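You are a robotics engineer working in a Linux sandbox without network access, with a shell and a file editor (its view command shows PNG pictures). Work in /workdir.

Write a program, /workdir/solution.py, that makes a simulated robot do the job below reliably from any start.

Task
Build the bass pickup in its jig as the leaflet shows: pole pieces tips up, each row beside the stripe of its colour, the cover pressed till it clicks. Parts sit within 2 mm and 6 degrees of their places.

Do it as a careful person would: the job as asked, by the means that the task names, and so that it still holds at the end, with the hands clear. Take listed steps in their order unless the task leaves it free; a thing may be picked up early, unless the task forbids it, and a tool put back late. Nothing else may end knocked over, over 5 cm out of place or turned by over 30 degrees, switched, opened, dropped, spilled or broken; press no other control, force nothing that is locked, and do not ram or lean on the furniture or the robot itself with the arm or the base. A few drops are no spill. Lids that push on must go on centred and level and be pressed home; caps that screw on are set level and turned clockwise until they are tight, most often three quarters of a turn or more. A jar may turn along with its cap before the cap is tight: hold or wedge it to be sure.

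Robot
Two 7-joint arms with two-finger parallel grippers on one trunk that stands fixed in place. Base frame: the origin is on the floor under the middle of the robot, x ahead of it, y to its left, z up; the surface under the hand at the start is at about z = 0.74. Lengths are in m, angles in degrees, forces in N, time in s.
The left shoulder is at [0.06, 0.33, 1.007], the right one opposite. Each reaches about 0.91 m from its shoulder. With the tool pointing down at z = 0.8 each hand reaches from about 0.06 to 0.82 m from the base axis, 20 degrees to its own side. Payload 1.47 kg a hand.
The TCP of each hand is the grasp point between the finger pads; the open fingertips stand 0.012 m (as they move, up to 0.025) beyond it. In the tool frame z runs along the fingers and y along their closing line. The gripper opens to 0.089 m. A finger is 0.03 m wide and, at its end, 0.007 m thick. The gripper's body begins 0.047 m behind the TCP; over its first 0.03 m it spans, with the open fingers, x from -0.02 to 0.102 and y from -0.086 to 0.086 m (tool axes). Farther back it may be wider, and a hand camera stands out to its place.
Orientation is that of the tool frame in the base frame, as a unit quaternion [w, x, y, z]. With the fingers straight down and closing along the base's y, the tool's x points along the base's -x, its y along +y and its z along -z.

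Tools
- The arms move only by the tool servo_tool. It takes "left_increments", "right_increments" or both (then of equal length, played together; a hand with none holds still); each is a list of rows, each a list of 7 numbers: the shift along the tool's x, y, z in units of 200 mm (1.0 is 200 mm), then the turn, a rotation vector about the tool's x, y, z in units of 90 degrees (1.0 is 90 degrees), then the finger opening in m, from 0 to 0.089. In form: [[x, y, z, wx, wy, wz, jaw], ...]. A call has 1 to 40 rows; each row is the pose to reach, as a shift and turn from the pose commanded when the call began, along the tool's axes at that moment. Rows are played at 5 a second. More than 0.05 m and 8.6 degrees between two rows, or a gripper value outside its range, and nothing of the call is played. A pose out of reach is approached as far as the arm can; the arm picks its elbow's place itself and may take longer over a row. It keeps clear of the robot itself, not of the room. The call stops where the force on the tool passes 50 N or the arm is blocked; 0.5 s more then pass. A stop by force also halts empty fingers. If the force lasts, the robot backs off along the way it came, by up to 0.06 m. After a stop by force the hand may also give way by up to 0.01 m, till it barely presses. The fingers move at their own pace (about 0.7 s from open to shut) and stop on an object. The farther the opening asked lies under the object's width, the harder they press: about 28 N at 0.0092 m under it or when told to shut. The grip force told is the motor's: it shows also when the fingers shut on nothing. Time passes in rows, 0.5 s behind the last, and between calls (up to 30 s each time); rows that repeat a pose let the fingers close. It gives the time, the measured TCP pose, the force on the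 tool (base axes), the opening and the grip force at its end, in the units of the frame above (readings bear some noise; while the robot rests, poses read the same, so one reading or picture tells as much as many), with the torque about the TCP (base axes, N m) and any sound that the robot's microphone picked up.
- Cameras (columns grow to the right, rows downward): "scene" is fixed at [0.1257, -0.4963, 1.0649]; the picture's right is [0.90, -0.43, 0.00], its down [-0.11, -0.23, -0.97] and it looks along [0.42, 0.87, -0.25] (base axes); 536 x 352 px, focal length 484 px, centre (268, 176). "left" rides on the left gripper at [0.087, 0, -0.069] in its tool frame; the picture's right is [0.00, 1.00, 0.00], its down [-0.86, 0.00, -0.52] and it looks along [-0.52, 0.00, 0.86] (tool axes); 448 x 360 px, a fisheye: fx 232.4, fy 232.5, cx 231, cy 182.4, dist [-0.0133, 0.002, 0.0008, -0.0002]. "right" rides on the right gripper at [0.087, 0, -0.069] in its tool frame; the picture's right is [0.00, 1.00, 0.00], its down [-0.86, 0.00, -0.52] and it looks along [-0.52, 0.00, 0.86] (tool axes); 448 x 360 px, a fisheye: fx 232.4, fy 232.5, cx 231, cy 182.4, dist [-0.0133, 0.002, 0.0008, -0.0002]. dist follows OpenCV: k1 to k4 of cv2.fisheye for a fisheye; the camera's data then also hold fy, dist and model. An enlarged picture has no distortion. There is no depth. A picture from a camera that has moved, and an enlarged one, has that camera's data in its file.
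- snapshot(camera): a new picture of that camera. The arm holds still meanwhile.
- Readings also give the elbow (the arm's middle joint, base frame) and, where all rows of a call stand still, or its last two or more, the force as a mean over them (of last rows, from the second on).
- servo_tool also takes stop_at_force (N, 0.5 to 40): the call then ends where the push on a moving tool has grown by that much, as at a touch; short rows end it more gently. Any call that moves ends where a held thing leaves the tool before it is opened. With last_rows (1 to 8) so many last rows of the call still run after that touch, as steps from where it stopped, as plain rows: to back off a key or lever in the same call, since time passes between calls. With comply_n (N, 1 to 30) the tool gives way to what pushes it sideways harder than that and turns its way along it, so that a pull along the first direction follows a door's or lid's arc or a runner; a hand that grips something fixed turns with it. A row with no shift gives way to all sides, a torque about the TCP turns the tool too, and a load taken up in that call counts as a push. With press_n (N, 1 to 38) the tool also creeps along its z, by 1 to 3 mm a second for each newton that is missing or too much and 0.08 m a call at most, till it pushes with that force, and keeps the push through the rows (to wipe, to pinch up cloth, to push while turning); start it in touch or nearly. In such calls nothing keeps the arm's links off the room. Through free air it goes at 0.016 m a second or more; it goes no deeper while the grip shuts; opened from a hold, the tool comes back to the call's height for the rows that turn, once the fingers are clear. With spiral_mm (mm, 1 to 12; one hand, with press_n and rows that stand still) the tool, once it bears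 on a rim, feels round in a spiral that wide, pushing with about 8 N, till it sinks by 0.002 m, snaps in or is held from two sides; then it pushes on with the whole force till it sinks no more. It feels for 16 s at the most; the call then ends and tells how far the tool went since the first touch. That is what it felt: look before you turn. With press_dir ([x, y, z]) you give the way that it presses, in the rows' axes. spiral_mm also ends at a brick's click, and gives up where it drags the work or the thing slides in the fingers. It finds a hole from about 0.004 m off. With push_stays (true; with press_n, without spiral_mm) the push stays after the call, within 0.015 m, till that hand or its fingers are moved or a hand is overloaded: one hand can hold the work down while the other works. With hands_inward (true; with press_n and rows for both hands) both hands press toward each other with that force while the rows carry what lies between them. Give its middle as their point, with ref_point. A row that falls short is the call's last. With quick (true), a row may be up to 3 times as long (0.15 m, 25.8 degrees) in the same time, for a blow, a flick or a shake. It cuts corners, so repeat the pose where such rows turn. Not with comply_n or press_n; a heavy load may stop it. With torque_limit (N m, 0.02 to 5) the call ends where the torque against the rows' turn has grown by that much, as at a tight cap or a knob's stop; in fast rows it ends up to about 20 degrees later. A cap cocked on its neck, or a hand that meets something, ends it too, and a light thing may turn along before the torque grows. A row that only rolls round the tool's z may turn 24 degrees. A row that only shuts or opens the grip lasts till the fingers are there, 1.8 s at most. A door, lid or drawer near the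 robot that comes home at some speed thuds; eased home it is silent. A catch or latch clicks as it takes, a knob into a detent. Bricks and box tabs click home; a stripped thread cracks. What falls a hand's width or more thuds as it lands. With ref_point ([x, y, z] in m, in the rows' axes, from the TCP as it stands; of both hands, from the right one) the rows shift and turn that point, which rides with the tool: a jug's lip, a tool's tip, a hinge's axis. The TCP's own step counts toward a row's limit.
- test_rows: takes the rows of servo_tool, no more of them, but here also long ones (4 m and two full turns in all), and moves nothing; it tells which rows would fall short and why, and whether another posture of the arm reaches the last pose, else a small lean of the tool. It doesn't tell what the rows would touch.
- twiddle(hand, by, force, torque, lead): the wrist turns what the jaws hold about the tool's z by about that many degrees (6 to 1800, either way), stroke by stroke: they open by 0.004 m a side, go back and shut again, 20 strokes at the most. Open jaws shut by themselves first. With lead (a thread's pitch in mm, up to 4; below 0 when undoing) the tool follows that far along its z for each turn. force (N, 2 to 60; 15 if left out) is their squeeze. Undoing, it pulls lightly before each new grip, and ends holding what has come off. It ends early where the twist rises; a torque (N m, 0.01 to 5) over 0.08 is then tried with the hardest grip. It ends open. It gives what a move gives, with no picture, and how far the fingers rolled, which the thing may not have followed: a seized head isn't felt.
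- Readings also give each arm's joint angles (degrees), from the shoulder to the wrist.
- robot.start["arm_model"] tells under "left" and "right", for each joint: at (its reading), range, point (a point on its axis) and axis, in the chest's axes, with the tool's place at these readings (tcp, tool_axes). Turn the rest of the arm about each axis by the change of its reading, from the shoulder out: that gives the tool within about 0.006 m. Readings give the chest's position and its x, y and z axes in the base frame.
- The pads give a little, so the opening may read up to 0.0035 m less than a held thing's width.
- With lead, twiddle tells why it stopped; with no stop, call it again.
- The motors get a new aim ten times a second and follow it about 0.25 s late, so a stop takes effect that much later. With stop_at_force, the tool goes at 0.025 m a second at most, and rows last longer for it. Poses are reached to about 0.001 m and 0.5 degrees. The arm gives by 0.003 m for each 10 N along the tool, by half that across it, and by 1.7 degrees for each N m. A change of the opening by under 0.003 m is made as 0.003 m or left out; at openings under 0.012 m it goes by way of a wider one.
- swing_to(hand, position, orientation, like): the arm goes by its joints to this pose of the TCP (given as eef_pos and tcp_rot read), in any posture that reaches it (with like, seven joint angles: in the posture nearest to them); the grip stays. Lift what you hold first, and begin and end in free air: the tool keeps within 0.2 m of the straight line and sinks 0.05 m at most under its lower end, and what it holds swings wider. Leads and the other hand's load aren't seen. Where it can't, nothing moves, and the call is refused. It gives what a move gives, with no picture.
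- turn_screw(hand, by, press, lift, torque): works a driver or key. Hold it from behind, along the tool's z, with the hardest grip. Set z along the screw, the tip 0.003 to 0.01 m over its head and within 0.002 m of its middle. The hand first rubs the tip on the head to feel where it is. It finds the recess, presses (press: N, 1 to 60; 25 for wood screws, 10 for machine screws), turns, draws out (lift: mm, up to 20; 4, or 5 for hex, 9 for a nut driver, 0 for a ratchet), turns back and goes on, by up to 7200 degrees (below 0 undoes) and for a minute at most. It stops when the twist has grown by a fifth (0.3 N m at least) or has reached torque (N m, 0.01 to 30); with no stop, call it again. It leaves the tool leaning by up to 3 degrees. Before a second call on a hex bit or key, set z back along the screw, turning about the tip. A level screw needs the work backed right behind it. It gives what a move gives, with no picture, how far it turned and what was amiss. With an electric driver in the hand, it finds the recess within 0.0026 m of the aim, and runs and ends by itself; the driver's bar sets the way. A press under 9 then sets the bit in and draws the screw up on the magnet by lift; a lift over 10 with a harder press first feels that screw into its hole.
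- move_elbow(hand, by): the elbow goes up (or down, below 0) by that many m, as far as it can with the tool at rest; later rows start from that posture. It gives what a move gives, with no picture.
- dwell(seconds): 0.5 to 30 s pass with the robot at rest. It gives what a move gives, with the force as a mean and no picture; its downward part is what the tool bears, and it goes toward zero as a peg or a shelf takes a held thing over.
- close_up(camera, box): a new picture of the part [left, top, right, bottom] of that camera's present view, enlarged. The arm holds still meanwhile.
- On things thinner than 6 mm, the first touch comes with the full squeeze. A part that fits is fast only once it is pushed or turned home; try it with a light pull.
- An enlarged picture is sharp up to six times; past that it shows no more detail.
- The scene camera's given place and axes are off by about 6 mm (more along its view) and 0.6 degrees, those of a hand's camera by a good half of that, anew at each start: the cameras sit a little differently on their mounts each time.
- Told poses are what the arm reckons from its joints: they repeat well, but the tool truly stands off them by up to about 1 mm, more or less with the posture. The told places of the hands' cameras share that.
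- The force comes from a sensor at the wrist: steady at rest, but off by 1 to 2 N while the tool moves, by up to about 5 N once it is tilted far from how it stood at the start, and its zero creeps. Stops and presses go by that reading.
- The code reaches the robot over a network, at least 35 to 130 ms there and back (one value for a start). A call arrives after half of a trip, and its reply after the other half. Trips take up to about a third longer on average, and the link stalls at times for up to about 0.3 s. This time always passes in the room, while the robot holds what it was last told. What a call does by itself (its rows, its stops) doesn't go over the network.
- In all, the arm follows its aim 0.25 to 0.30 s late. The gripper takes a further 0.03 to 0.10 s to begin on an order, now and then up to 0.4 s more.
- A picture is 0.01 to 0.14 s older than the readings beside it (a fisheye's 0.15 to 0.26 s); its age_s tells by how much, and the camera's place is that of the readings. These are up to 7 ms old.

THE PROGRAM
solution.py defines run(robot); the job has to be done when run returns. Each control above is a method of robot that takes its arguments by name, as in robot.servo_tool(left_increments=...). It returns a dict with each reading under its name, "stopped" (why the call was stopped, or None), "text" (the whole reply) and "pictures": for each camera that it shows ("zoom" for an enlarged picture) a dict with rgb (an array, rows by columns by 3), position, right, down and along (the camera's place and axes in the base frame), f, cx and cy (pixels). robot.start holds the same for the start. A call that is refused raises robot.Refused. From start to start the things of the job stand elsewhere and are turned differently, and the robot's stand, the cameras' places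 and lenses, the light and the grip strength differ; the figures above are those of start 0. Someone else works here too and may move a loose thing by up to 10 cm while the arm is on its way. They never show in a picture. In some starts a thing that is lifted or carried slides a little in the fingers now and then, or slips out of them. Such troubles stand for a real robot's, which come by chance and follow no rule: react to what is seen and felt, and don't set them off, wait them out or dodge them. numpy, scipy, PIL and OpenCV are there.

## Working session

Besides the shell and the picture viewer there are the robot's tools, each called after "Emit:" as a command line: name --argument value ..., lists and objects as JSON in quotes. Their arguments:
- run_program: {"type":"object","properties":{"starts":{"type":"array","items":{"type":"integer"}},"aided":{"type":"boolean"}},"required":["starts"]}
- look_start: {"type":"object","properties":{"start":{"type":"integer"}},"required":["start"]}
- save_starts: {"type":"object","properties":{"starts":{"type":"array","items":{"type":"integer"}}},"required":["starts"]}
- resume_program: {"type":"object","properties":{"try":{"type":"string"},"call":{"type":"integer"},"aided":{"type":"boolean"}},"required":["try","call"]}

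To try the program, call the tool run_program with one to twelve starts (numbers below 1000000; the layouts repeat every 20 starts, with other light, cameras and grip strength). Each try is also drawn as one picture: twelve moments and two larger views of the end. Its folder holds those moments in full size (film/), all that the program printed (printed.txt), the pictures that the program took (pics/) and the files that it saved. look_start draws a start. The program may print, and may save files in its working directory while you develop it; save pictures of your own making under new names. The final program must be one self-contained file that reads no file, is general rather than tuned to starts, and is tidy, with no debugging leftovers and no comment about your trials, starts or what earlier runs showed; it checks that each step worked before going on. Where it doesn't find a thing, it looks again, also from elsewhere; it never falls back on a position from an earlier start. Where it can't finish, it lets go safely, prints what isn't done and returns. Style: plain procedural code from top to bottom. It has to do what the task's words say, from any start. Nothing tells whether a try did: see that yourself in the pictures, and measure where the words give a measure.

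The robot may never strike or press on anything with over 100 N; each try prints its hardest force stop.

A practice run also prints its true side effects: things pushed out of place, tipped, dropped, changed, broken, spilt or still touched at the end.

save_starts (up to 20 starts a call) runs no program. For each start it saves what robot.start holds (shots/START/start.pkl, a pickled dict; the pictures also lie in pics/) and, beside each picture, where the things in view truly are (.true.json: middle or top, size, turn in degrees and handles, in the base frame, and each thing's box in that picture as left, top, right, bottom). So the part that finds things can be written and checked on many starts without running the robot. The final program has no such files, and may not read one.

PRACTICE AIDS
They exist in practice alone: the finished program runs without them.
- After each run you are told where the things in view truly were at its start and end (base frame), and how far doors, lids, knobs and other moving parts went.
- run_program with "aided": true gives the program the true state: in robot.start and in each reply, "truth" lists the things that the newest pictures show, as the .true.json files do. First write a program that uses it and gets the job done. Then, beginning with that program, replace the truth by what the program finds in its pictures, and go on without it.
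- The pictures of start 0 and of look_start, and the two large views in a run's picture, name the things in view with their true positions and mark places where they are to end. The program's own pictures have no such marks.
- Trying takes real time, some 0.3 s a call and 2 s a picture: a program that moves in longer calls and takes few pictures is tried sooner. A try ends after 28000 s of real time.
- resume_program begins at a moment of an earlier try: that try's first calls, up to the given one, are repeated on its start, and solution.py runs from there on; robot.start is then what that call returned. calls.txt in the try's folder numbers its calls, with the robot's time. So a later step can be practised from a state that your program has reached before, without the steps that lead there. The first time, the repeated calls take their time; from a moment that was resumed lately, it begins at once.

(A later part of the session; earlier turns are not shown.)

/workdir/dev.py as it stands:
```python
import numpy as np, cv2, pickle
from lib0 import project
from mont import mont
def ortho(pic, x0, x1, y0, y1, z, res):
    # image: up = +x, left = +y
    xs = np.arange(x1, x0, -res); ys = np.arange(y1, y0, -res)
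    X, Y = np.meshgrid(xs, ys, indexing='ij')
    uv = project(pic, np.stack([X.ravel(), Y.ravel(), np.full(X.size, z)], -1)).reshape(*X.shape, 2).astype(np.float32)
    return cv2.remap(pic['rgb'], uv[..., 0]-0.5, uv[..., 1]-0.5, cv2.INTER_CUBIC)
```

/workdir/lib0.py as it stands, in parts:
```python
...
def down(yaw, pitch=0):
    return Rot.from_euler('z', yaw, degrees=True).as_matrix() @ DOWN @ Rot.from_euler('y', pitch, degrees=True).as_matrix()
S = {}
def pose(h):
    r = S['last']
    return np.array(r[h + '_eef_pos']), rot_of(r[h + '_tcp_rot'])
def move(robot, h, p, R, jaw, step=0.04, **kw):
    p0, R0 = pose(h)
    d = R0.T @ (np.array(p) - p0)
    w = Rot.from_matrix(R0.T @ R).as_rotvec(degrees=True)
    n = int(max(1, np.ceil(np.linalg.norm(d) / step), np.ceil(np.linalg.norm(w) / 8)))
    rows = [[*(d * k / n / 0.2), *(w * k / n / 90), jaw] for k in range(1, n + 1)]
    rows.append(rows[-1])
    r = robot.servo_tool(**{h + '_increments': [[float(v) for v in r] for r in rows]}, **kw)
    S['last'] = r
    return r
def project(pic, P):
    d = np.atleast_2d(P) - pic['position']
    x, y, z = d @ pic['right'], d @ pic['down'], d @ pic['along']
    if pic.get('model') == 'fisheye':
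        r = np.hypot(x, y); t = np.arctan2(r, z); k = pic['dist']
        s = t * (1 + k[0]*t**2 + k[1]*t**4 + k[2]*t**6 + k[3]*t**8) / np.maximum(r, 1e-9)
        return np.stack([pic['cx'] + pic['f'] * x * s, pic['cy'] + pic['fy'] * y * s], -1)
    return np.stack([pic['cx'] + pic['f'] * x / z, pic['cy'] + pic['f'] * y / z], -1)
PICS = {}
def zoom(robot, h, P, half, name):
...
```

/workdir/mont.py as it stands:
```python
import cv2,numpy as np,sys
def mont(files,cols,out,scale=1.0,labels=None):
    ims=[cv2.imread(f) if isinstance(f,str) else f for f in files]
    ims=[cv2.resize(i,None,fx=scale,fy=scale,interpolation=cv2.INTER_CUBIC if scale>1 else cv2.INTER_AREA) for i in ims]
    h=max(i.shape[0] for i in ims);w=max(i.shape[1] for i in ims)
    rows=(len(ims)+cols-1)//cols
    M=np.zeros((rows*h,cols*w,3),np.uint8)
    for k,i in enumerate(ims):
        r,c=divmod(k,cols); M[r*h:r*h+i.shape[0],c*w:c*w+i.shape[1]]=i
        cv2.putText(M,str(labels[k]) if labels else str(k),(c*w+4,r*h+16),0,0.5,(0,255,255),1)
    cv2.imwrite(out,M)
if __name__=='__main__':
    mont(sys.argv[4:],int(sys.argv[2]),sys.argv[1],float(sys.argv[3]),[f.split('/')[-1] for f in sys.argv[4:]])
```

View /workdir/tmp/a.png

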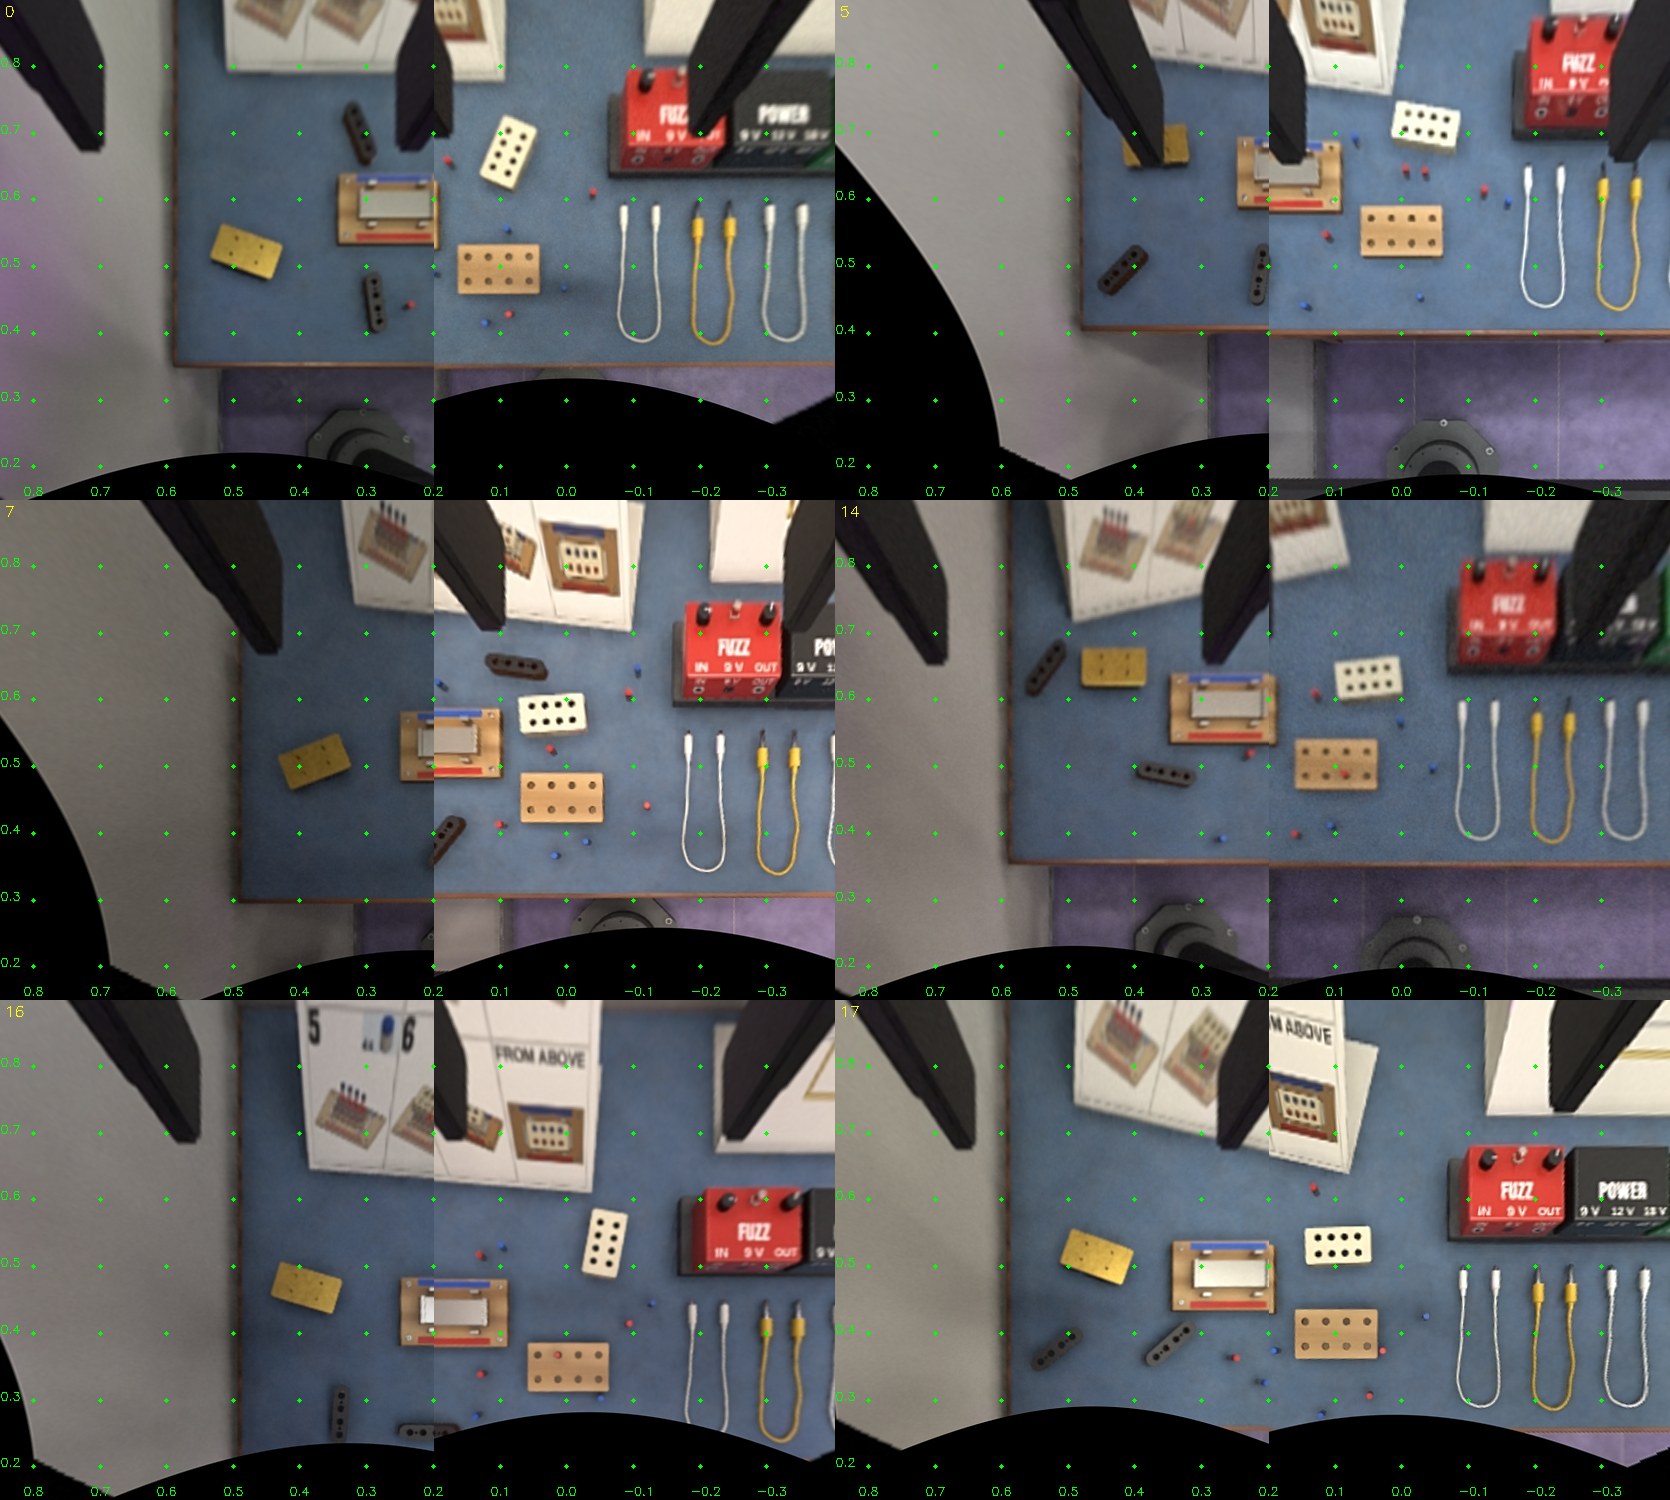

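```bash
cd /workdir; cat lib0.py > solution.py; cat >> solution.py <<'E'
import time
def show(tag, r, h='left'):
    print(tag, r['time'], r[h+'_eef_pos'], r[h+'_tcp_rot'], r[h+'_wrist_force'], r[h+'_opening'], r[h+'_finger_force'], r['stopped'])
def run(robot):
    S['last'] = robot.start
    t0=time.time()
    r = move(robot, 'right', [0.40, -0.30, 1.05], down(0), 0.089)
    r = move(robot, 'left', [0.48, 0.25, 0.95], down(90), 0.089)
    J = np.array([0.583, 0.17, 0.752])
    k = 0
    for yaw, pitch, back, hgt in [(90,0,0.04,0.10),(90,0,0.0,0.07),(90,0,0.08,0.16),(90,20,0.02,0.10),(90,-15,0.04,0.10),(45,0,0.04,0.10),(0,0,0.04,0.10),(45,0,0.02,0.16),(135,0,0.04,0.12),(180,0,0.05,0.14),(225,0,0.04,0.12),(270,0,0.04,0.10),(315,0,0.04,0.10),(270,0,0.04,0.15)]:
        R = down(yaw, pitch)
        r = move(robot, 'left', J + [0, 0, hgt] - back * down(yaw)[:, 0], R, 0.089)
        show('view', r)
        zoom(robot, 'left', J, 0.072, f'jig{k}'); k += 1
    print('real', time.time()-t0)
    r = move(robot, 'left', [0.50, 0.30, 0.90], down(180), 0.089)
    sc = robot.snapshot(camera='scene')['pictures']['scene']
    a = np.degrees(np.arctan2(0.30 - sc['position'][1], 0.50 - sc['position'][0]))
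    for yaw, jaw in [(a + 90, 0.035), (a, 0.089), (a, 0.035), (a, 0.0)]:
        r = move(robot, 'left', [0.50, 0.30, 0.86], down(yaw), jaw)
        r = move(robot, 'left', [0.50, 0.30, 0.86], down(yaw), jaw)
        show('shape', r)
        u, v = project(sc, np.array([0.5, 0.3, 0.94]))[0]
        z = robot.close_up(camera='scene', box=[int(u-105), int(v-70), int(u+105), int(v+70)])
        PICS[f'shape{yaw:.0f}_{jaw}'] = dict(z['pictures']['zoom'], tcp=pose('left'))
    pickle.dump(PICS, open('pics.pkl', 'wb'))
    P = np.array([0.50, 0.30, 0.80])
    for i in range(3):
        show('same', move(robot, 'left', P, down(90), 0.0))
    for d in [[0.0003,0,0],[0.0006,0,0],[0,0,0],[0,0.0003,0],[0,0.001,0],[0,0,0],[0.03,0,0],[0,0,0],[0,0,-0.02]]:
        show(str(d), move(robot, 'left', P + d, down(90), 0.0))
    for jaw, f, st in [(0.0, 3, 0.002), (0.0, 2, 0.001), (0.0, 3, 0.005), (0.025, 3, 0.002), (0.052, 3, 0.002), (0.089, 3, 0.002)]:
        move(robot, 'left', [0.50, 0.30, 0.775], down(90), jaw)
        show('above', move(robot, 'left', [0.50, 0.30, 0.775], down(90), jaw))
        r = move(robot, 'left', [0.50, 0.30, 0.745], down(90), jaw, step=st, stop_at_force=f)
        show(f'touch {jaw} {f} {st}', r)
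        if jaw == 0.025: print(r['text'])
        S['last'] = robot.dwell(seconds=0.5); show('dwell', S['last'])
    show('up', move(robot, 'left', [0.50, 0.30, 0.85], down(90), 0.089))
    print('real', time.time()-t0)
E
sed -i 's/n = int(max(1, np.ceil(np.linalg.norm(d) \/ step), np.ceil(np.linalg.norm(w) \/ 8)))/n = min(39, int(max(1, np.ceil(np.linalg.norm(d) \/ step), np.ceil(np.linalg.norm(w) \/ 8))))/' solution.py lib0.py
```

```text
(no output)
```

Emit:
run_program --starts '[3]'

```text
start 3: the program ran to its end; ended at 101 s after 95 calls; force stops 0; side effects: none; picture: runs/005_start3/film.png
truly, at the start (base frame, m): brass base plate middle [0.619, 0.348, 0.757], turned -119.0 degrees; pickup coil middle [0.415, 0.409, 0.747], turned -119.0 degrees; pickup coil middle [0.452, 0.158, 0.747], turned 20.0 degrees; red-tipped pole piece middle [0.446, 0.104, 0.749], turned -7.0 degrees; blue-tipped pole piece middle [0.48, 0.015, 0.754], turned -90.0 degrees; blue-tipped pole piece middle [0.579, -0.097, 0.749], turned 152.0 degrees; red-tipped pole piece middle [0.417, 0.021, 0.749], turned 1.0 degrees; blue-tipped pole piece middle [0.516, 0.045, 0.754], turned -90.0 degrees; red-tipped pole piece middle [0.406, 0.057, 0.749], turned -48.0 degrees; red-tipped pole piece middle [0.567, -0.045, 0.749], turned -27.0 degrees; blue-tipped pole piece middle [0.43, -0.131, 0.749], turned -167.0 degrees; eight-hole pickup cover middle [0.648, -0.007, 0.748], turned -60.0 degrees; magnet block middle [0.498, 0.0, 0.745], turned -90.0 degrees; white power lead middle [0.466, -0.21, 0.742]; white power plug middle [0.577, -0.186, 0.745], turned 90.0 degrees; white power plug middle [0.577, -0.234, 0.745], turned 90.0 degrees
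truly, at the end (base frame, m): brass base plate middle [0.619, 0.348, 0.757], turned -119.0 degrees; pickup coil middle [0.415, 0.409, 0.747], turned -119.0 degrees; pickup coil middle [0.452, 0.158, 0.747], turned 20.0 degrees; red-tipped pole piece middle [0.446, 0.104, 0.749], turned -7.0 degrees; blue-tipped pole piece middle [0.48, 0.015, 0.754], turned -90.0 degrees; blue-tipped pole piece middle [0.579, -0.097, 0.749], turned 152.0 degrees; red-tipped pole piece middle [0.417, 0.021, 0.749], turned 1.0 degrees; blue-tipped pole piece middle [0.516, 0.045, 0.754], turned -90.0 degrees; red-tipped pole piece middle [0.406, 0.057, 0.749], turned -48.0 degrees; red-tipped pole piece middle [0.567, -0.045, 0.749], turned -27.0 degrees; blue-tipped pole piece middle [0.43, -0.131, 0.749], turned -167.0 degrees; eight-hole pickup cover middle [0.648, -0.007, 0.748], turned -60.0 degrees; small cork block middle [0.619, 0.348, 0.746], turned -119.0 degrees; yellow patch lead middle [0.456, -0.32, 0.743]; magnet block middle [0.498, 0.0, 0.745], turned -90.0 degrees; white power lead middle [0.466, -0.21, 0.742]
.0] [0.3, -0.3, 0.5] 0.0 22.8 None
above 84.3 [0.5, 0.3, 0.7748] [0.0, -0.706, 0.708, 0.001] [0.3, -0.3, 0.0] 0.0247 0.0 None
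touch 0.025 3 0.002 86.4 [0.5004, 0.3, 0.7652] [0.001, 0.708, -0.706, 0.002] [-0.2, -0.1, 0.7] 0.0247 0.3 stopped in row 7 (left hand): the force on the tool changed by as much as was asked; the commanded pose now lies on the row's line, as far along as the tool got
time: 86.4
left_eef_pos: [0.5004, 0.3, 0.7652]
left_tcp_rot: [0.001, 0.708, -0.706, 0.002]
left_wrist_force: [-0.2, -0.1, 0.7]
left_wrist_torque: [0.02, 0.01, 0.01]
left_opening: 0.0247
left_finger_force: 0.3
left_joint angles: [14.0, 16.3, -9.8, 135.0, 6.2, 29.0, -90.6]
left_elbow: [0.1899, 0.307, 1.274]
right_eef_pos: [0.4001, -0.2999, 1.0492]
right_tcp_rot: [-0.001, -0.001, 1.0, -0.001]
right_wrist_force: [0.0, 0.1, -0.1]
right_wrist_torque: [-0.02, 0.0, -0.01]
right_opening: 0.0888
right_finger_force: 0.0
right_joint angles: [4.0, -26.8, 0.9, 128.9, 0.3, 78.0, -175.4]
right_elbow: [-0.0251, -0.3349, 1.292]
left joints allow a turn about the tool's z of: [130.0, -300.0]
chest position: [-0.0001, -0.0001, 1.007]
chest axes: [[1.0, 0.0, 0.0], [0.0, 1.0, 0.0], [0.0, 0.0, 1.0]]
stopped in row 7 (left hand): the force on the tool changed by as much as was asked; the commanded pose now lies on the row's line, as far along as the tool got
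dwell 87.5 [0.5004, 0.3, 0.7652] [0.001, 0.708, -0.706, 0.002] [-0.2, -0.2, 0.5] 0.0247 0.0 None
above 89.6 [0.5007, 0.3005, 0.7747] [-0.002, -0.705, 0.709, 0.002] [-0.2, -0.1, 0.0] 0.0521 0.0 None
touch 0.052 3 0.002 91.9 [0.501, 0.2998, 0.7625] [-0.003, 0.708, -0.706, -0.002] [0.2, -0.6, 0.5] 0.0521 0.0 stopped in row 9 (left hand): the force on the tool changed by as much as was asked; the commanded pose now lies on the row's line, as far along as the tool got
dwell 93.0 [0.501, 0.2999, 0.7625] [-0.003, 0.708, -0.706, -0.002] [0.2, -0.6, 0.7] 0.0521 0.1 None
above 95.1 [0.4999, 0.3005, 0.7755] [0.002, 0.708, -0.706, -0.002] [0.0, -0.2, 0.0] 0.0888 0.0 None
touch 0.089 3 0.002 98.6 [0.5003, 0.2997, 0.7523] [0.002, 0.708, -0.706, 0.002] [0.1, -0.1, 0.7] 0.0888 0.2 stopped in row 14 (left hand): the force on the tool changed by as much as was asked; the commanded pose now lies on the row's line, as far along as the tool got
dwell 99.7 [0.5003, 0.2997, 0.7523] [0.001, 0.708, -0.706, 0.002] [0.0, -0.2, 0.6] 0.0888 0.2 None
up 101.2 [0.4994, 0.3004, 0.8499] [0.004, -0.705, 0.709, 0.001] [0.4, -0.3, -0.2] 0.0888 0.1 None
real 86.00650143623352
```

```bash
cd /workdir; grep -E '^(view|same|\[|above|touch|dwell|real|shape)' runs/005_start3/printed.txt | cut -c1-150;  python3 -c "
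import pickle
from dev import *
P=pickle.load(open('runs/005_start3/pics.pkl','rb'))
n=[k for k in P if 'jig' in k]
mont([P[k]['rgb'][...,::-1].copy() for k in n],5,'tmp/a.png',0.75,n)
n=[k for k in P if 'shape' in k]
ims=[]
for k in n:
    p=P[k]; t=p['tcp'][0]
    a=np.array([p['along'][0],p['along'][1],0]); v=t-p['position']; v[2]=0; v/=np.linalg.norm(v); r=np.cross(v,[0,0,1])
    U,V=np.meshgrid(np.arange(-0.13,0.13,0.0003),np.arange(0.2,-0.04,-0.0003))
    uv=project(p,(t+U[...,None]*r+V[...,None]*np.array([0,0,1])).reshape(-1,3)).reshape(*U.shape,2).astype(np.float32)
    im=cv2.remap(p['rgb'],uv[...,0],uv[...,1],cv2.INTER_CUBIC)[...,::-1].copy()
    im=(255*(im/255.)**0.7).astype(np.uint8)
    for u in np.arange(-0.12,0.13,0.02):
        for w in np.arange(-0.04,0.2,0.02): cv2.circle(im,(int((u+0.13)/0.0003),int((0.2-w)/0.0003)),2 if abs(u)>1e-6 and abs(w)>1e-6 else 4,(0,255,0),-1)
    ims.append(im)
mont(ims[:3],3,'tmp/b.png',0.7,n)
"
```

```text
view 7.3 [0.5838, 0.2096, 0.8523] [-0.001, 0.709, -0.705, -0.001] [0.0, -0.4, 0.1] 0.0888 0.1 None
view 8.8 [0.5829, 0.1707, 0.822] [0.001, -0.706, 0.708, 0.0] [0.1, -0.1, 0.0] 0.0888 0.1 None
view 10.5 [0.5831, 0.25, 0.9117] [0.001, 0.708, -0.707, 0.004] [-0.3, -0.3, 0.2] 0.0888 0.0 None
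view 12.2 [0.5829, 0.1897, 0.8515] [-0.123, -0.696, 0.698, -0.118] [-0.2, 0.0, 0.1] 0.0888 0.0 None
view 14.3 [0.5826, 0.2102, 0.8529] [-0.09, 0.702, -0.701, -0.089] [-0.4, 0.1, -0.1] 0.0888 0.1 None
view 16.6 [0.6115, 0.1989, 0.8516] [0.002, -0.383, 0.924, 0.001] [-0.1, -0.1, 0.3] 0.0888 0.0 None
view 18.9 [0.6232, 0.1698, 0.8518] [-0.001, 0.001, 1.0, 0.0] [-0.1, -0.3, 0.2] 0.0888 0.0 None
view 21.2 [0.5973, 0.1839, 0.9122] [0.001, -0.387, 0.922, 0.0] [0.0, -0.1, 0.1] 0.0888 0.1 None
view 24.6 [0.555, 0.1986, 0.8715] [0.001, 0.923, -0.385, -0.001] [0.0, 0.3, -0.1] 0.0888 0.1 None
view 26.9 [0.5326, 0.1702, 0.8929] [0.002, 1.0, -0.001, 0.002] [-0.2, -0.1, 0.0] 0.0888 0.0 None
view 29.2 [0.5546, 0.1414, 0.8716] [0.0, 0.924, 0.384, -0.001] [-0.1, 0.1, 0.0] 0.0888 0.0 None
view 31.5 [0.5835, 0.1302, 0.8519] [-0.003, 0.707, 0.707, -0.001] [-0.1, 0.1, 0.3] 0.0888 0.0 None
view 33.8 [0.6109, 0.1417, 0.8521] [0.0, 0.383, 0.924, 0.002] [-0.1, -0.1, -0.1] 0.0888 0.1 None
view 36.1 [0.5832, 0.1303, 0.9017] [0.002, 0.706, 0.708, 0.001] [0.3, -0.1, 0.0] 0.0888 0.0 None
real 41.025933265686035
shape 42.5 [0.5, 0.3002, 0.86] [0.0, 0.971, -0.238, -0.002] [0.1, 0.0, 0.1] 0.0348 0.1 None
shape 46.9 [0.5005, 0.2996, 0.86] [0.0, -0.519, 0.855, 0.0] [-0.2, -0.1, 0.1] 0.0888 0.1 None
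shape 49.5 [0.4995, 0.3003, 0.86] [0.0, -0.519, 0.855, 0.0] [0.2, -0.2, 0.0] 0.0348 0.1 None
shape 52.2 [0.5003, 0.2997, 0.86] [0.0, -0.519, 0.855, 0.0] [0.2, -0.2, 0.0] 0.0 22.3 None
same 54.0 [0.5001, 0.2994, 0.7998] [-0.001, -0.706, 0.708, -0.002] [0.1, 0.1, 0.3] 0.0 22.8 None
same 55.0 [0.5, 0.3006, 0.7999] [-0.004, 0.709, -0.705, 0.001] [0.0, 0.0, 0.2] 0.0 22.9 None
same 56.1 [0.4995, 0.2999, 0.8001] [-0.001, -0.706, 0.708, 0.002] [0.1, 0.1, 0.1] 0.0 22.7 None
[0.0003, 0, 0] 57.1 [0.5008, 0.3001, 0.8] [-0.001, -0.707, 0.708, -0.002] [0.1, 0.0, 0.1] 0.0 22.6 None
[0.0006, 0, 0] 58.2 [0.5009, 0.3, 0.8001] [0.001, 0.71, -0.705, -0.003] [0.1, -0.1, 0.3] 0.0 22.6 None
[0, 0, 0] 59.3 [0.4992, 0.3003, 0.8] [-0.001, -0.706, 0.708, -0.002] [-0.2, 0.0, -0.2] 0.0 23.1 None
[0, 0.0003, 0] 60.4 [0.5007, 0.3001, 0.8] [-0.001, -0.706, 0.708, -0.002] [0.1, -0.1, -0.3] 0.0 22.9 None
[0, 0.001, 0] 61.4 [0.4996, 0.3008, 0.8] [0.003, -0.707, 0.708, 0.003] [-0.2, -0.2, -0.1] 0.0 22.8 None
[0, 0, 0] 62.5 [0.5001, 0.3002, 0.8003] [0.001, 0.71, -0.705, 0.002] [-0.1, -0.2, 0.2] 0.0 22.4 None
[0.03, 0, 0] 63.5 [0.5303, 0.2996, 0.8] [-0.001, -0.707, 0.708, 0.002] [-0.1, -0.1, 0.4] 0.0 22.9 None
[0, 0, 0] 64.6 [0.4991, 0.3003, 0.7998] [0.0, -0.707, 0.708, 0.001] [0.3, -0.3, 0.1] 0.0 22.9 None
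[0, 0, -0.02] 65.7 [0.5009, 0.2998, 0.7798] [0.0, -0.707, 0.708, -0.002] [-0.2, -0.1, 0.1] 0.0 22.5 None
above 67.8 [0.4999, 0.3001, 0.7752] [0.001, -0.707, 0.708, 0.001] [-0.1, -0.1, 0.1] 0.0 22.6 None
touch 0.0 3 0.002 70.0 [0.5, 0.3, 0.7642] [0.0, -0.707, 0.708, 0.001] [-0.1, -0.2, 0.5] 0.0 22.7 stopped in row 8 (left hand): the force on the tool c
dwell 71.1 [0.5001, 0.3, 0.7642] [0.001, -0.707, 0.708, 0.001] [0.2, -0.2, 0.5] 0.0 22.8 None
above 73.2 [0.4999, 0.3002, 0.7747] [0.0, -0.706, 0.708, 0.001] [0.1, 0.0, -0.1] 0.0 22.9 None
touch 0.0 2 0.001 76.4 [0.4997, 0.2992, 0.7643] [0.0, -0.706, 0.708, 0.001] [0.1, -0.4, 0.4] 0.0 22.3 stopped in row 13 (left hand): the force on the 
dwell 77.5 [0.4997, 0.2992, 0.7643] [0.0, -0.706, 0.708, 0.001] [0.4, -0.4, 0.6] 0.0 23.0 None
above 79.6 [0.5004, 0.2996, 0.7748] [0.0, -0.706, 0.708, 0.001] [0.1, -0.1, 0.3] 0.0 23.0 None
touch 0.0 3 0.005 81.0 [0.5003, 0.3003, 0.7643] [0.0, 0.709, -0.705, -0.001] [0.2, -0.1, 0.3] 0.0 22.6 stopped in row 4 (left hand): the force on the 
dwell 82.2 [0.5005, 0.3002, 0.7643] [-0.001, 0.709, -0.705, 0.0] [0.3, -0.3, 0.5] 0.0 22.8 None
above 84.3 [0.5, 0.3, 0.7748] [0.0, -0.706, 0.708, 0.001] [0.3, -0.3, 0.0] 0.0247 0.0 None
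touch 0.025 3 0.002 86.4 [0.5004, 0.3, 0.7652] [0.001, 0.708, -0.706, 0.002] [-0.2, -0.1, 0.7] 0.0247 0.3 stopped in row 7 (left hand): the force on t
dwell 87.5 [0.5004, 0.3, 0.7652] [0.001, 0.708, -0.706, 0.002] [-0.2, -0.2, 0.5] 0.0247 0.0 None
above 89.6 [0.5007, 0.3005, 0.7747] [-0.002, -0.705, 0.709, 0.002] [-0.2, -0.1, 0.0] 0.0521 0.0 None
touch 0.052 3 0.002 91.9 [0.501, 0.2998, 0.7625] [-0.003, 0.708, -0.706, -0.002] [0.2, -0.6, 0.5] 0.0521 0.0 stopped in row 9 (left hand): the force o
dwell 93.0 [0.501, 0.2999, 0.7625] [-0.003, 0.708, -0.706, -0.002] [0.2, -0.6, 0.7] 0.0521 0.1 None
above 95.1 [0.4999, 0.3005, 0.7755] [0.002, 0.708, -0.706, -0.002] [0.0, -0.2, 0.0] 0.0888 0.0 None
touch 0.089 3 0.002 98.6 [0.5003, 0.2997, 0.7523] [0.002, 0.708, -0.706, 0.002] [0.1, -0.1, 0.7] 0.0888 0.2 stopped in row 14 (left hand): the force o
dwell 99.7 [0.5003, 0.2997, 0.7523] [0.001, 0.708, -0.706, 0.002] [0.0, -0.2, 0.6] 0.0888 0.2 None
real 86.00650143623352
```

View /workdir/tmp/a.png

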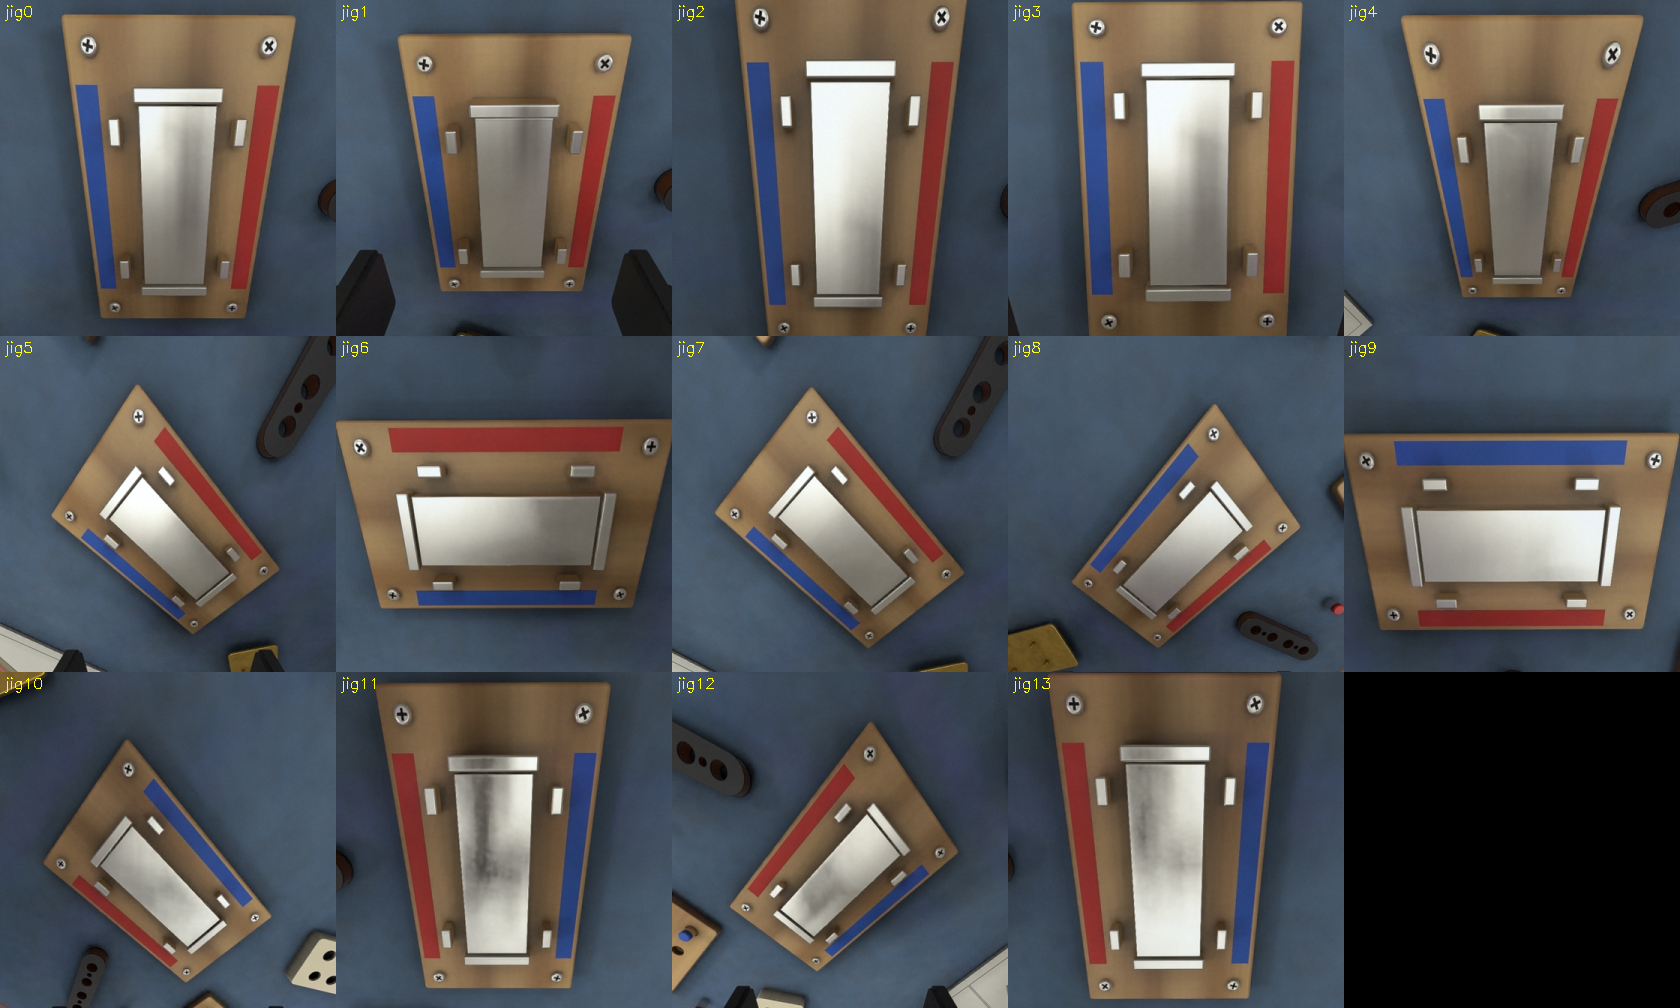

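View /workdir/tmp/b.png

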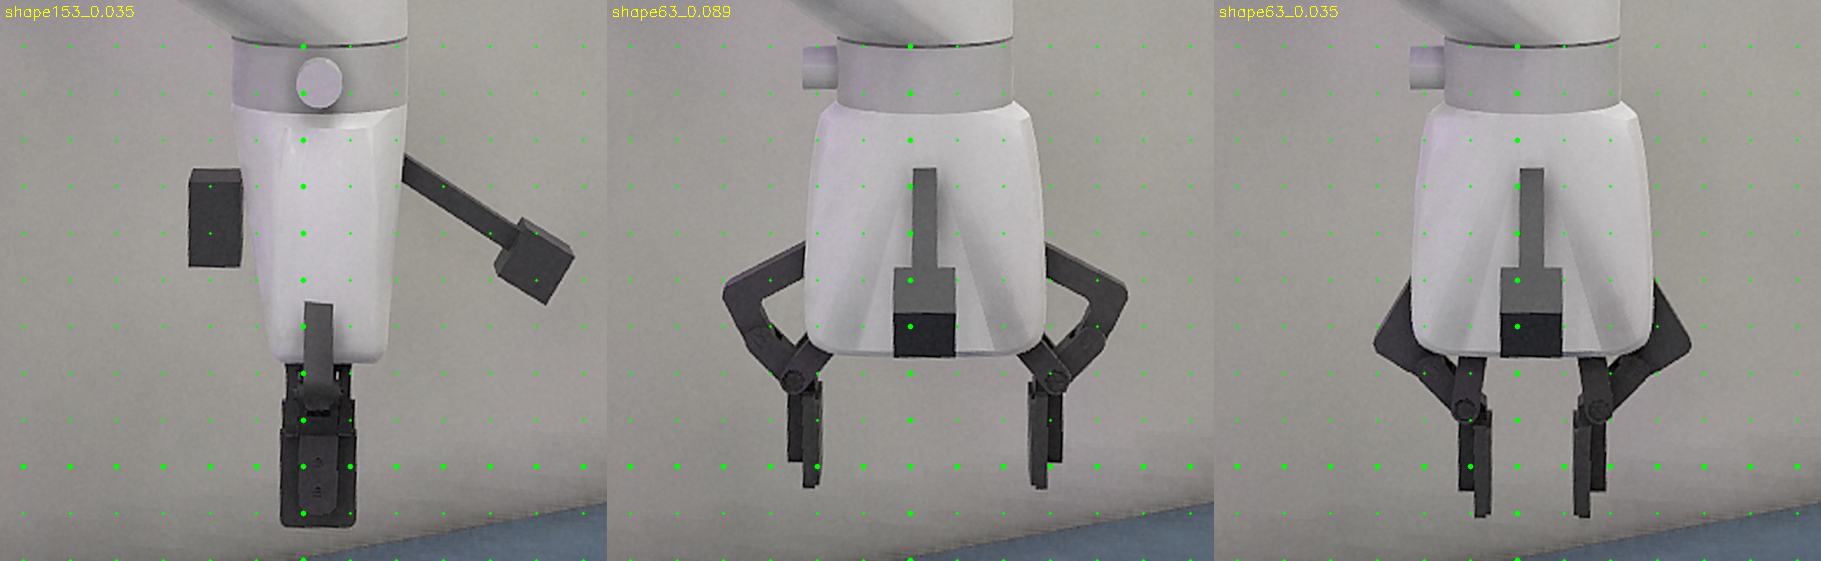

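```bash
cd /workdir; cat lib0.py > solution.py; cat >> solution.py <<'E'
def run(robot):
    S['last'] = robot.start
    r = move(robot, 'left', [0.48, 0.25, 0.95], down(90), 0.089)
    r = move(robot, 'left', [0.55, 0.25, 0.86], down(90), 0.03)
    cmd = np.zeros(3); p0, R0 = pose('left')
    def inc(tag, d, n=1, rep=0, **kw):
        d = np.array(d) / 1000; t = down(90).T @ d
        rows = [[*map(float, t * k / n / 0.2), 0, 0, 0, 0.03] for k in range(1, n + 1)]
        rows += [rows[-1]] * rep
        r = robot.servo_tool(left_increments=rows, **kw); S['last'] = r
        cmd[:] += d
        p, R = pose('left')
        print(tag, r['time'], np.round((p - p0 - cmd) * 1000, 1), np.round(Rot.from_matrix(R @ down(90).T).as_rotvec(degrees=True), 2), r['left_joint angles'])
    for i in range(4): inc('zero', [0, 0, 0])
    for i in range(6): inc('z-1', [0, 0, -1])
    for i in range(6): inc('x.2', [0.2, 0, 0])
    for i in range(6): inc('y.2', [0, 0.2, 0])
    for i in range(4): inc('z+10', [0, 0, 10]); inc('z-10', [0, 0, -10])
    for i in range(3): inc('z+10 slow', [0, 0, 10], 5, 2); inc('z-10 slow', [0, 0, -10], 5, 2)
    for i in range(3): inc('z+10 stop', [0, 0, 10], 5, stop_at_force=5); inc('z-10 stop', [0, 0, -10], 5, stop_at_force=5)
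    for i in range(3): inc('zero', [0, 0, 0], 1, 3)
    for i in range(3): inc('z+.02', [0, 0, 0.02])
    for i in range(3):
        S['last'] = robot.dwell(seconds=1); p, R = pose('left'); print('dwell', np.round((p - p0 - cmd) * 1000, 1))
E
```

```text
(no output)
```

Emit:
run_program --starts '[3]'

```text
start 3: the program ran to its end; ended at 65 s after 53 calls; force stops 0; side effects: none; picture: runs/006_start3/film.png
truly, at the start (base frame, m): brass base plate middle [0.619, 0.348, 0.757], turned -119.0 degrees; pickup coil middle [0.415, 0.409, 0.747], turned -119.0 degrees; pickup coil middle [0.452, 0.158, 0.747], turned 20.0 degrees; red-tipped pole piece middle [0.446, 0.104, 0.749], turned -7.0 degrees; blue-tipped pole piece middle [0.48, 0.015, 0.754], turned -90.0 degrees; blue-tipped pole piece middle [0.579, -0.097, 0.749], turned 152.0 degrees; red-tipped pole piece middle [0.417, 0.021, 0.749], turned 1.0 degrees; blue-tipped pole piece middle [0.516, 0.045, 0.754], turned -90.0 degrees; red-tipped pole piece middle [0.406, 0.057, 0.749], turned -48.0 degrees; red-tipped pole piece middle [0.567, -0.045, 0.749], turned -27.0 degrees; blue-tipped pole piece middle [0.43, -0.131, 0.749], turned -167.0 degrees; eight-hole pickup cover middle [0.648, -0.007, 0.748], turned -60.0 degrees; magnet block middle [0.498, 0.0, 0.745], turned -90.0 degrees; white power lead middle [0.466, -0.21, 0.742]; white power plug middle [0.577, -0.186, 0.745], turned 90.0 degrees; white power plug middle [0.577, -0.234, 0.745], turned 90.0 degrees
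truly, at the end (base frame, m): brass base plate middle [0.619, 0.348, 0.757], turned -119.0 degrees; pickup coil middle [0.415, 0.409, 0.747], turned -119.0 degrees; pickup coil middle [0.452, 0.158, 0.747], turned 20.0 degrees; red-tipped pole piece middle [0.446, 0.104, 0.749], turned -7.0 degrees; blue-tipped pole piece middle [0.48, 0.015, 0.754], turned -90.0 degrees; blue-tipped pole piece middle [0.579, -0.097, 0.749], turned 152.0 degrees; red-tipped pole piece middle [0.417, 0.021, 0.749], turned 1.0 degrees; blue-tipped pole piece middle [0.516, 0.045, 0.754], turned -90.0 degrees; red-tipped pole piece middle [0.406, 0.057, 0.749], turned -48.0 degrees; red-tipped pole piece middle [0.567, -0.045, 0.749], turned -27.0 degrees; blue-tipped pole piece middle [0.43, -0.131, 0.749], turned -167.0 degrees; eight-hole pickup cover middle [0.648, -0.007, 0.748], turned -60.0 degrees; small cork block middle [0.619, 0.348, 0.746], turned -119.0 degrees; magnet block middle [0.498, 0.0, 0.745], turned -90.0 degrees; white power lead middle [0.466, -0.21, 0.742]; white power plug middle [0.577, -0.186, 0.745], turned 90.0 degrees
0.  ] [6.1, 13.4, 3.1, 120.1, -0.6, 46.4, -80.5]
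z+10 24.4 [0.1 0.1 0.6] [-0.24 -0.08  0.  ] [6.0, 12.4, 3.1, 119.6, -0.6, 47.9, -80.6]
z-10 25.3 [0.1 0.  0.8] [-0.24 -0.08  0.  ] [6.1, 13.4, 3.1, 120.0, -0.7, 46.5, -80.5]
z+10 26.1 [ 0.1 -0.5  1.1] [-0.24 -0.08  0.  ] [6.0, 12.4, 3.2, 119.5, -0.6, 48.0, -80.5]
z-10 27.0 [0.2 0.3 0.6] [-0.24 -0.08  0.  ] [6.0, 13.4, 3.2, 120.0, -0.7, 46.5, -80.5]
z+10 27.9 [0.1 0.2 0.7] [-0.24 -0.08  0.  ] [5.9, 12.4, 3.2, 119.6, -0.6, 47.9, -80.6]
z-10 28.7 [0.7 0.2 0.9] [-0.24 -0.08  0.  ] [5.9, 13.5, 3.2, 119.9, -0.7, 46.5, -80.5]
z+10 29.6 [0.1 0.4 0.7] [-0.24 -0.08  0.  ] [5.9, 12.4, 3.3, 119.6, -0.6, 47.9, -80.5]
z-10 30.4 [0.4 0.1 1. ] [-0.24 -0.08  0.  ] [5.9, 13.4, 3.3, 120.0, -0.7, 46.5, -80.5]
z+10 slow 32.5 [ 0.4 -0.2  0.8] [-0.24 -0.08  0.  ] [5.8, 12.4, 3.4, 119.5, -0.6, 48.0, -80.5]
z-10 slow 34.6 [ 0.2 -0.1  0.7] [-0.24 -0.08  0.  ] [5.8, 13.4, 3.4, 120.0, -0.7, 46.5, -80.4]
z+10 slow 36.6 [-0.3 -0.1  1.1] [-0.24 -0.08  0.  ] [5.8, 12.3, 3.4, 119.6, -0.6, 48.0, -80.5]
z-10 slow 38.7 [-0.1 -0.1  0.5] [-0.24 -0.08  0.  ] [5.8, 13.4, 3.4, 120.1, -0.8, 46.4, -80.4]
z+10 slow 40.7 [-0.2 -0.4  0.8] [-0.24 -0.08  0.  ] [5.7, 12.4, 3.5, 119.6, -0.7, 47.9, -80.4]
z-10 slow 42.8 [-0.  -0.2  1.5] [-0.24 -0.08  0.  ] [5.7, 13.3, 3.5, 120.0, -0.8, 46.6, -80.4]
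z+10 stop 44.5 [ 0.1 -0.2  1.3] [-0.24 -0.08  0.  ] [5.7, 12.3, 3.6, 119.5, -0.7, 48.0, -80.4]
z-10 stop 46.1 [ 0.2 -0.2  0.7] [-0.24 -0.08  0.  ] [5.7, 13.4, 3.6, 120.0, -0.8, 46.5, -80.4]
z+10 stop 47.8 [-0.2 -0.4  1. ] [-0.24 -0.08  0.  ] [5.6, 12.3, 3.6, 119.6, -0.7, 47.9, -80.4]
z-10 stop 49.4 [ 0.3 -0.2  0.3] [-0.24 -0.08  0.  ] [5.6, 13.4, 3.6, 120.0, -0.8, 46.5, -80.4]
z+10 stop 51.1 [ 0.3 -0.4  1.1] [-0.24 -0.08  0.  ] [5.6, 12.4, 3.7, 119.5, -0.7, 48.0, -80.4]
z-10 stop 52.8 [ 0.3 -0.4  0.6] [-0.24 -0.08  0.  ] [5.6, 13.5, 3.7, 120.0, -0.8, 46.5, -80.3]
zero 54.2 [ 0.4 -0.4  0.8] [-0.24 -0.08  0.  ] [5.6, 13.5, 3.7, 120.0, -0.8, 46.5, -80.3]
zero 55.7 [ 0.4 -0.4  0.8] [-0.24 -0.08  0.  ] [5.6, 13.5, 3.7, 120.0, -0.8, 46.5, -80.3]
zero 57.2 [ 0.4 -0.4  0.8] [-0.24 -0.08  0.  ] [5.6, 13.5, 3.7, 120.0, -0.8, 46.5, -80.3]
z+.02 58.0 [ 0.4 -0.4  0.8] [-0.24 -0.08  0.  ] [5.6, 13.5, 3.7, 120.0, -0.8, 46.5, -80.3]
z+.02 58.9 [ 0.4 -0.4  0.8] [-0.24 -0.08  0.  ] [5.6, 13.5, 3.7, 120.0, -0.8, 46.5, -80.3]
z+.02 59.7 [ 0.4 -0.4  0.7] [-0.24 -0.08  0.  ] [5.6, 13.5, 3.7, 120.0, -0.8, 46.5, -80.3]
dwell [ 0.4 -0.4  0.7]
dwell [ 0.4 -0.4  0.7]
dwell [ 0.4 -0.4  0.7]
```

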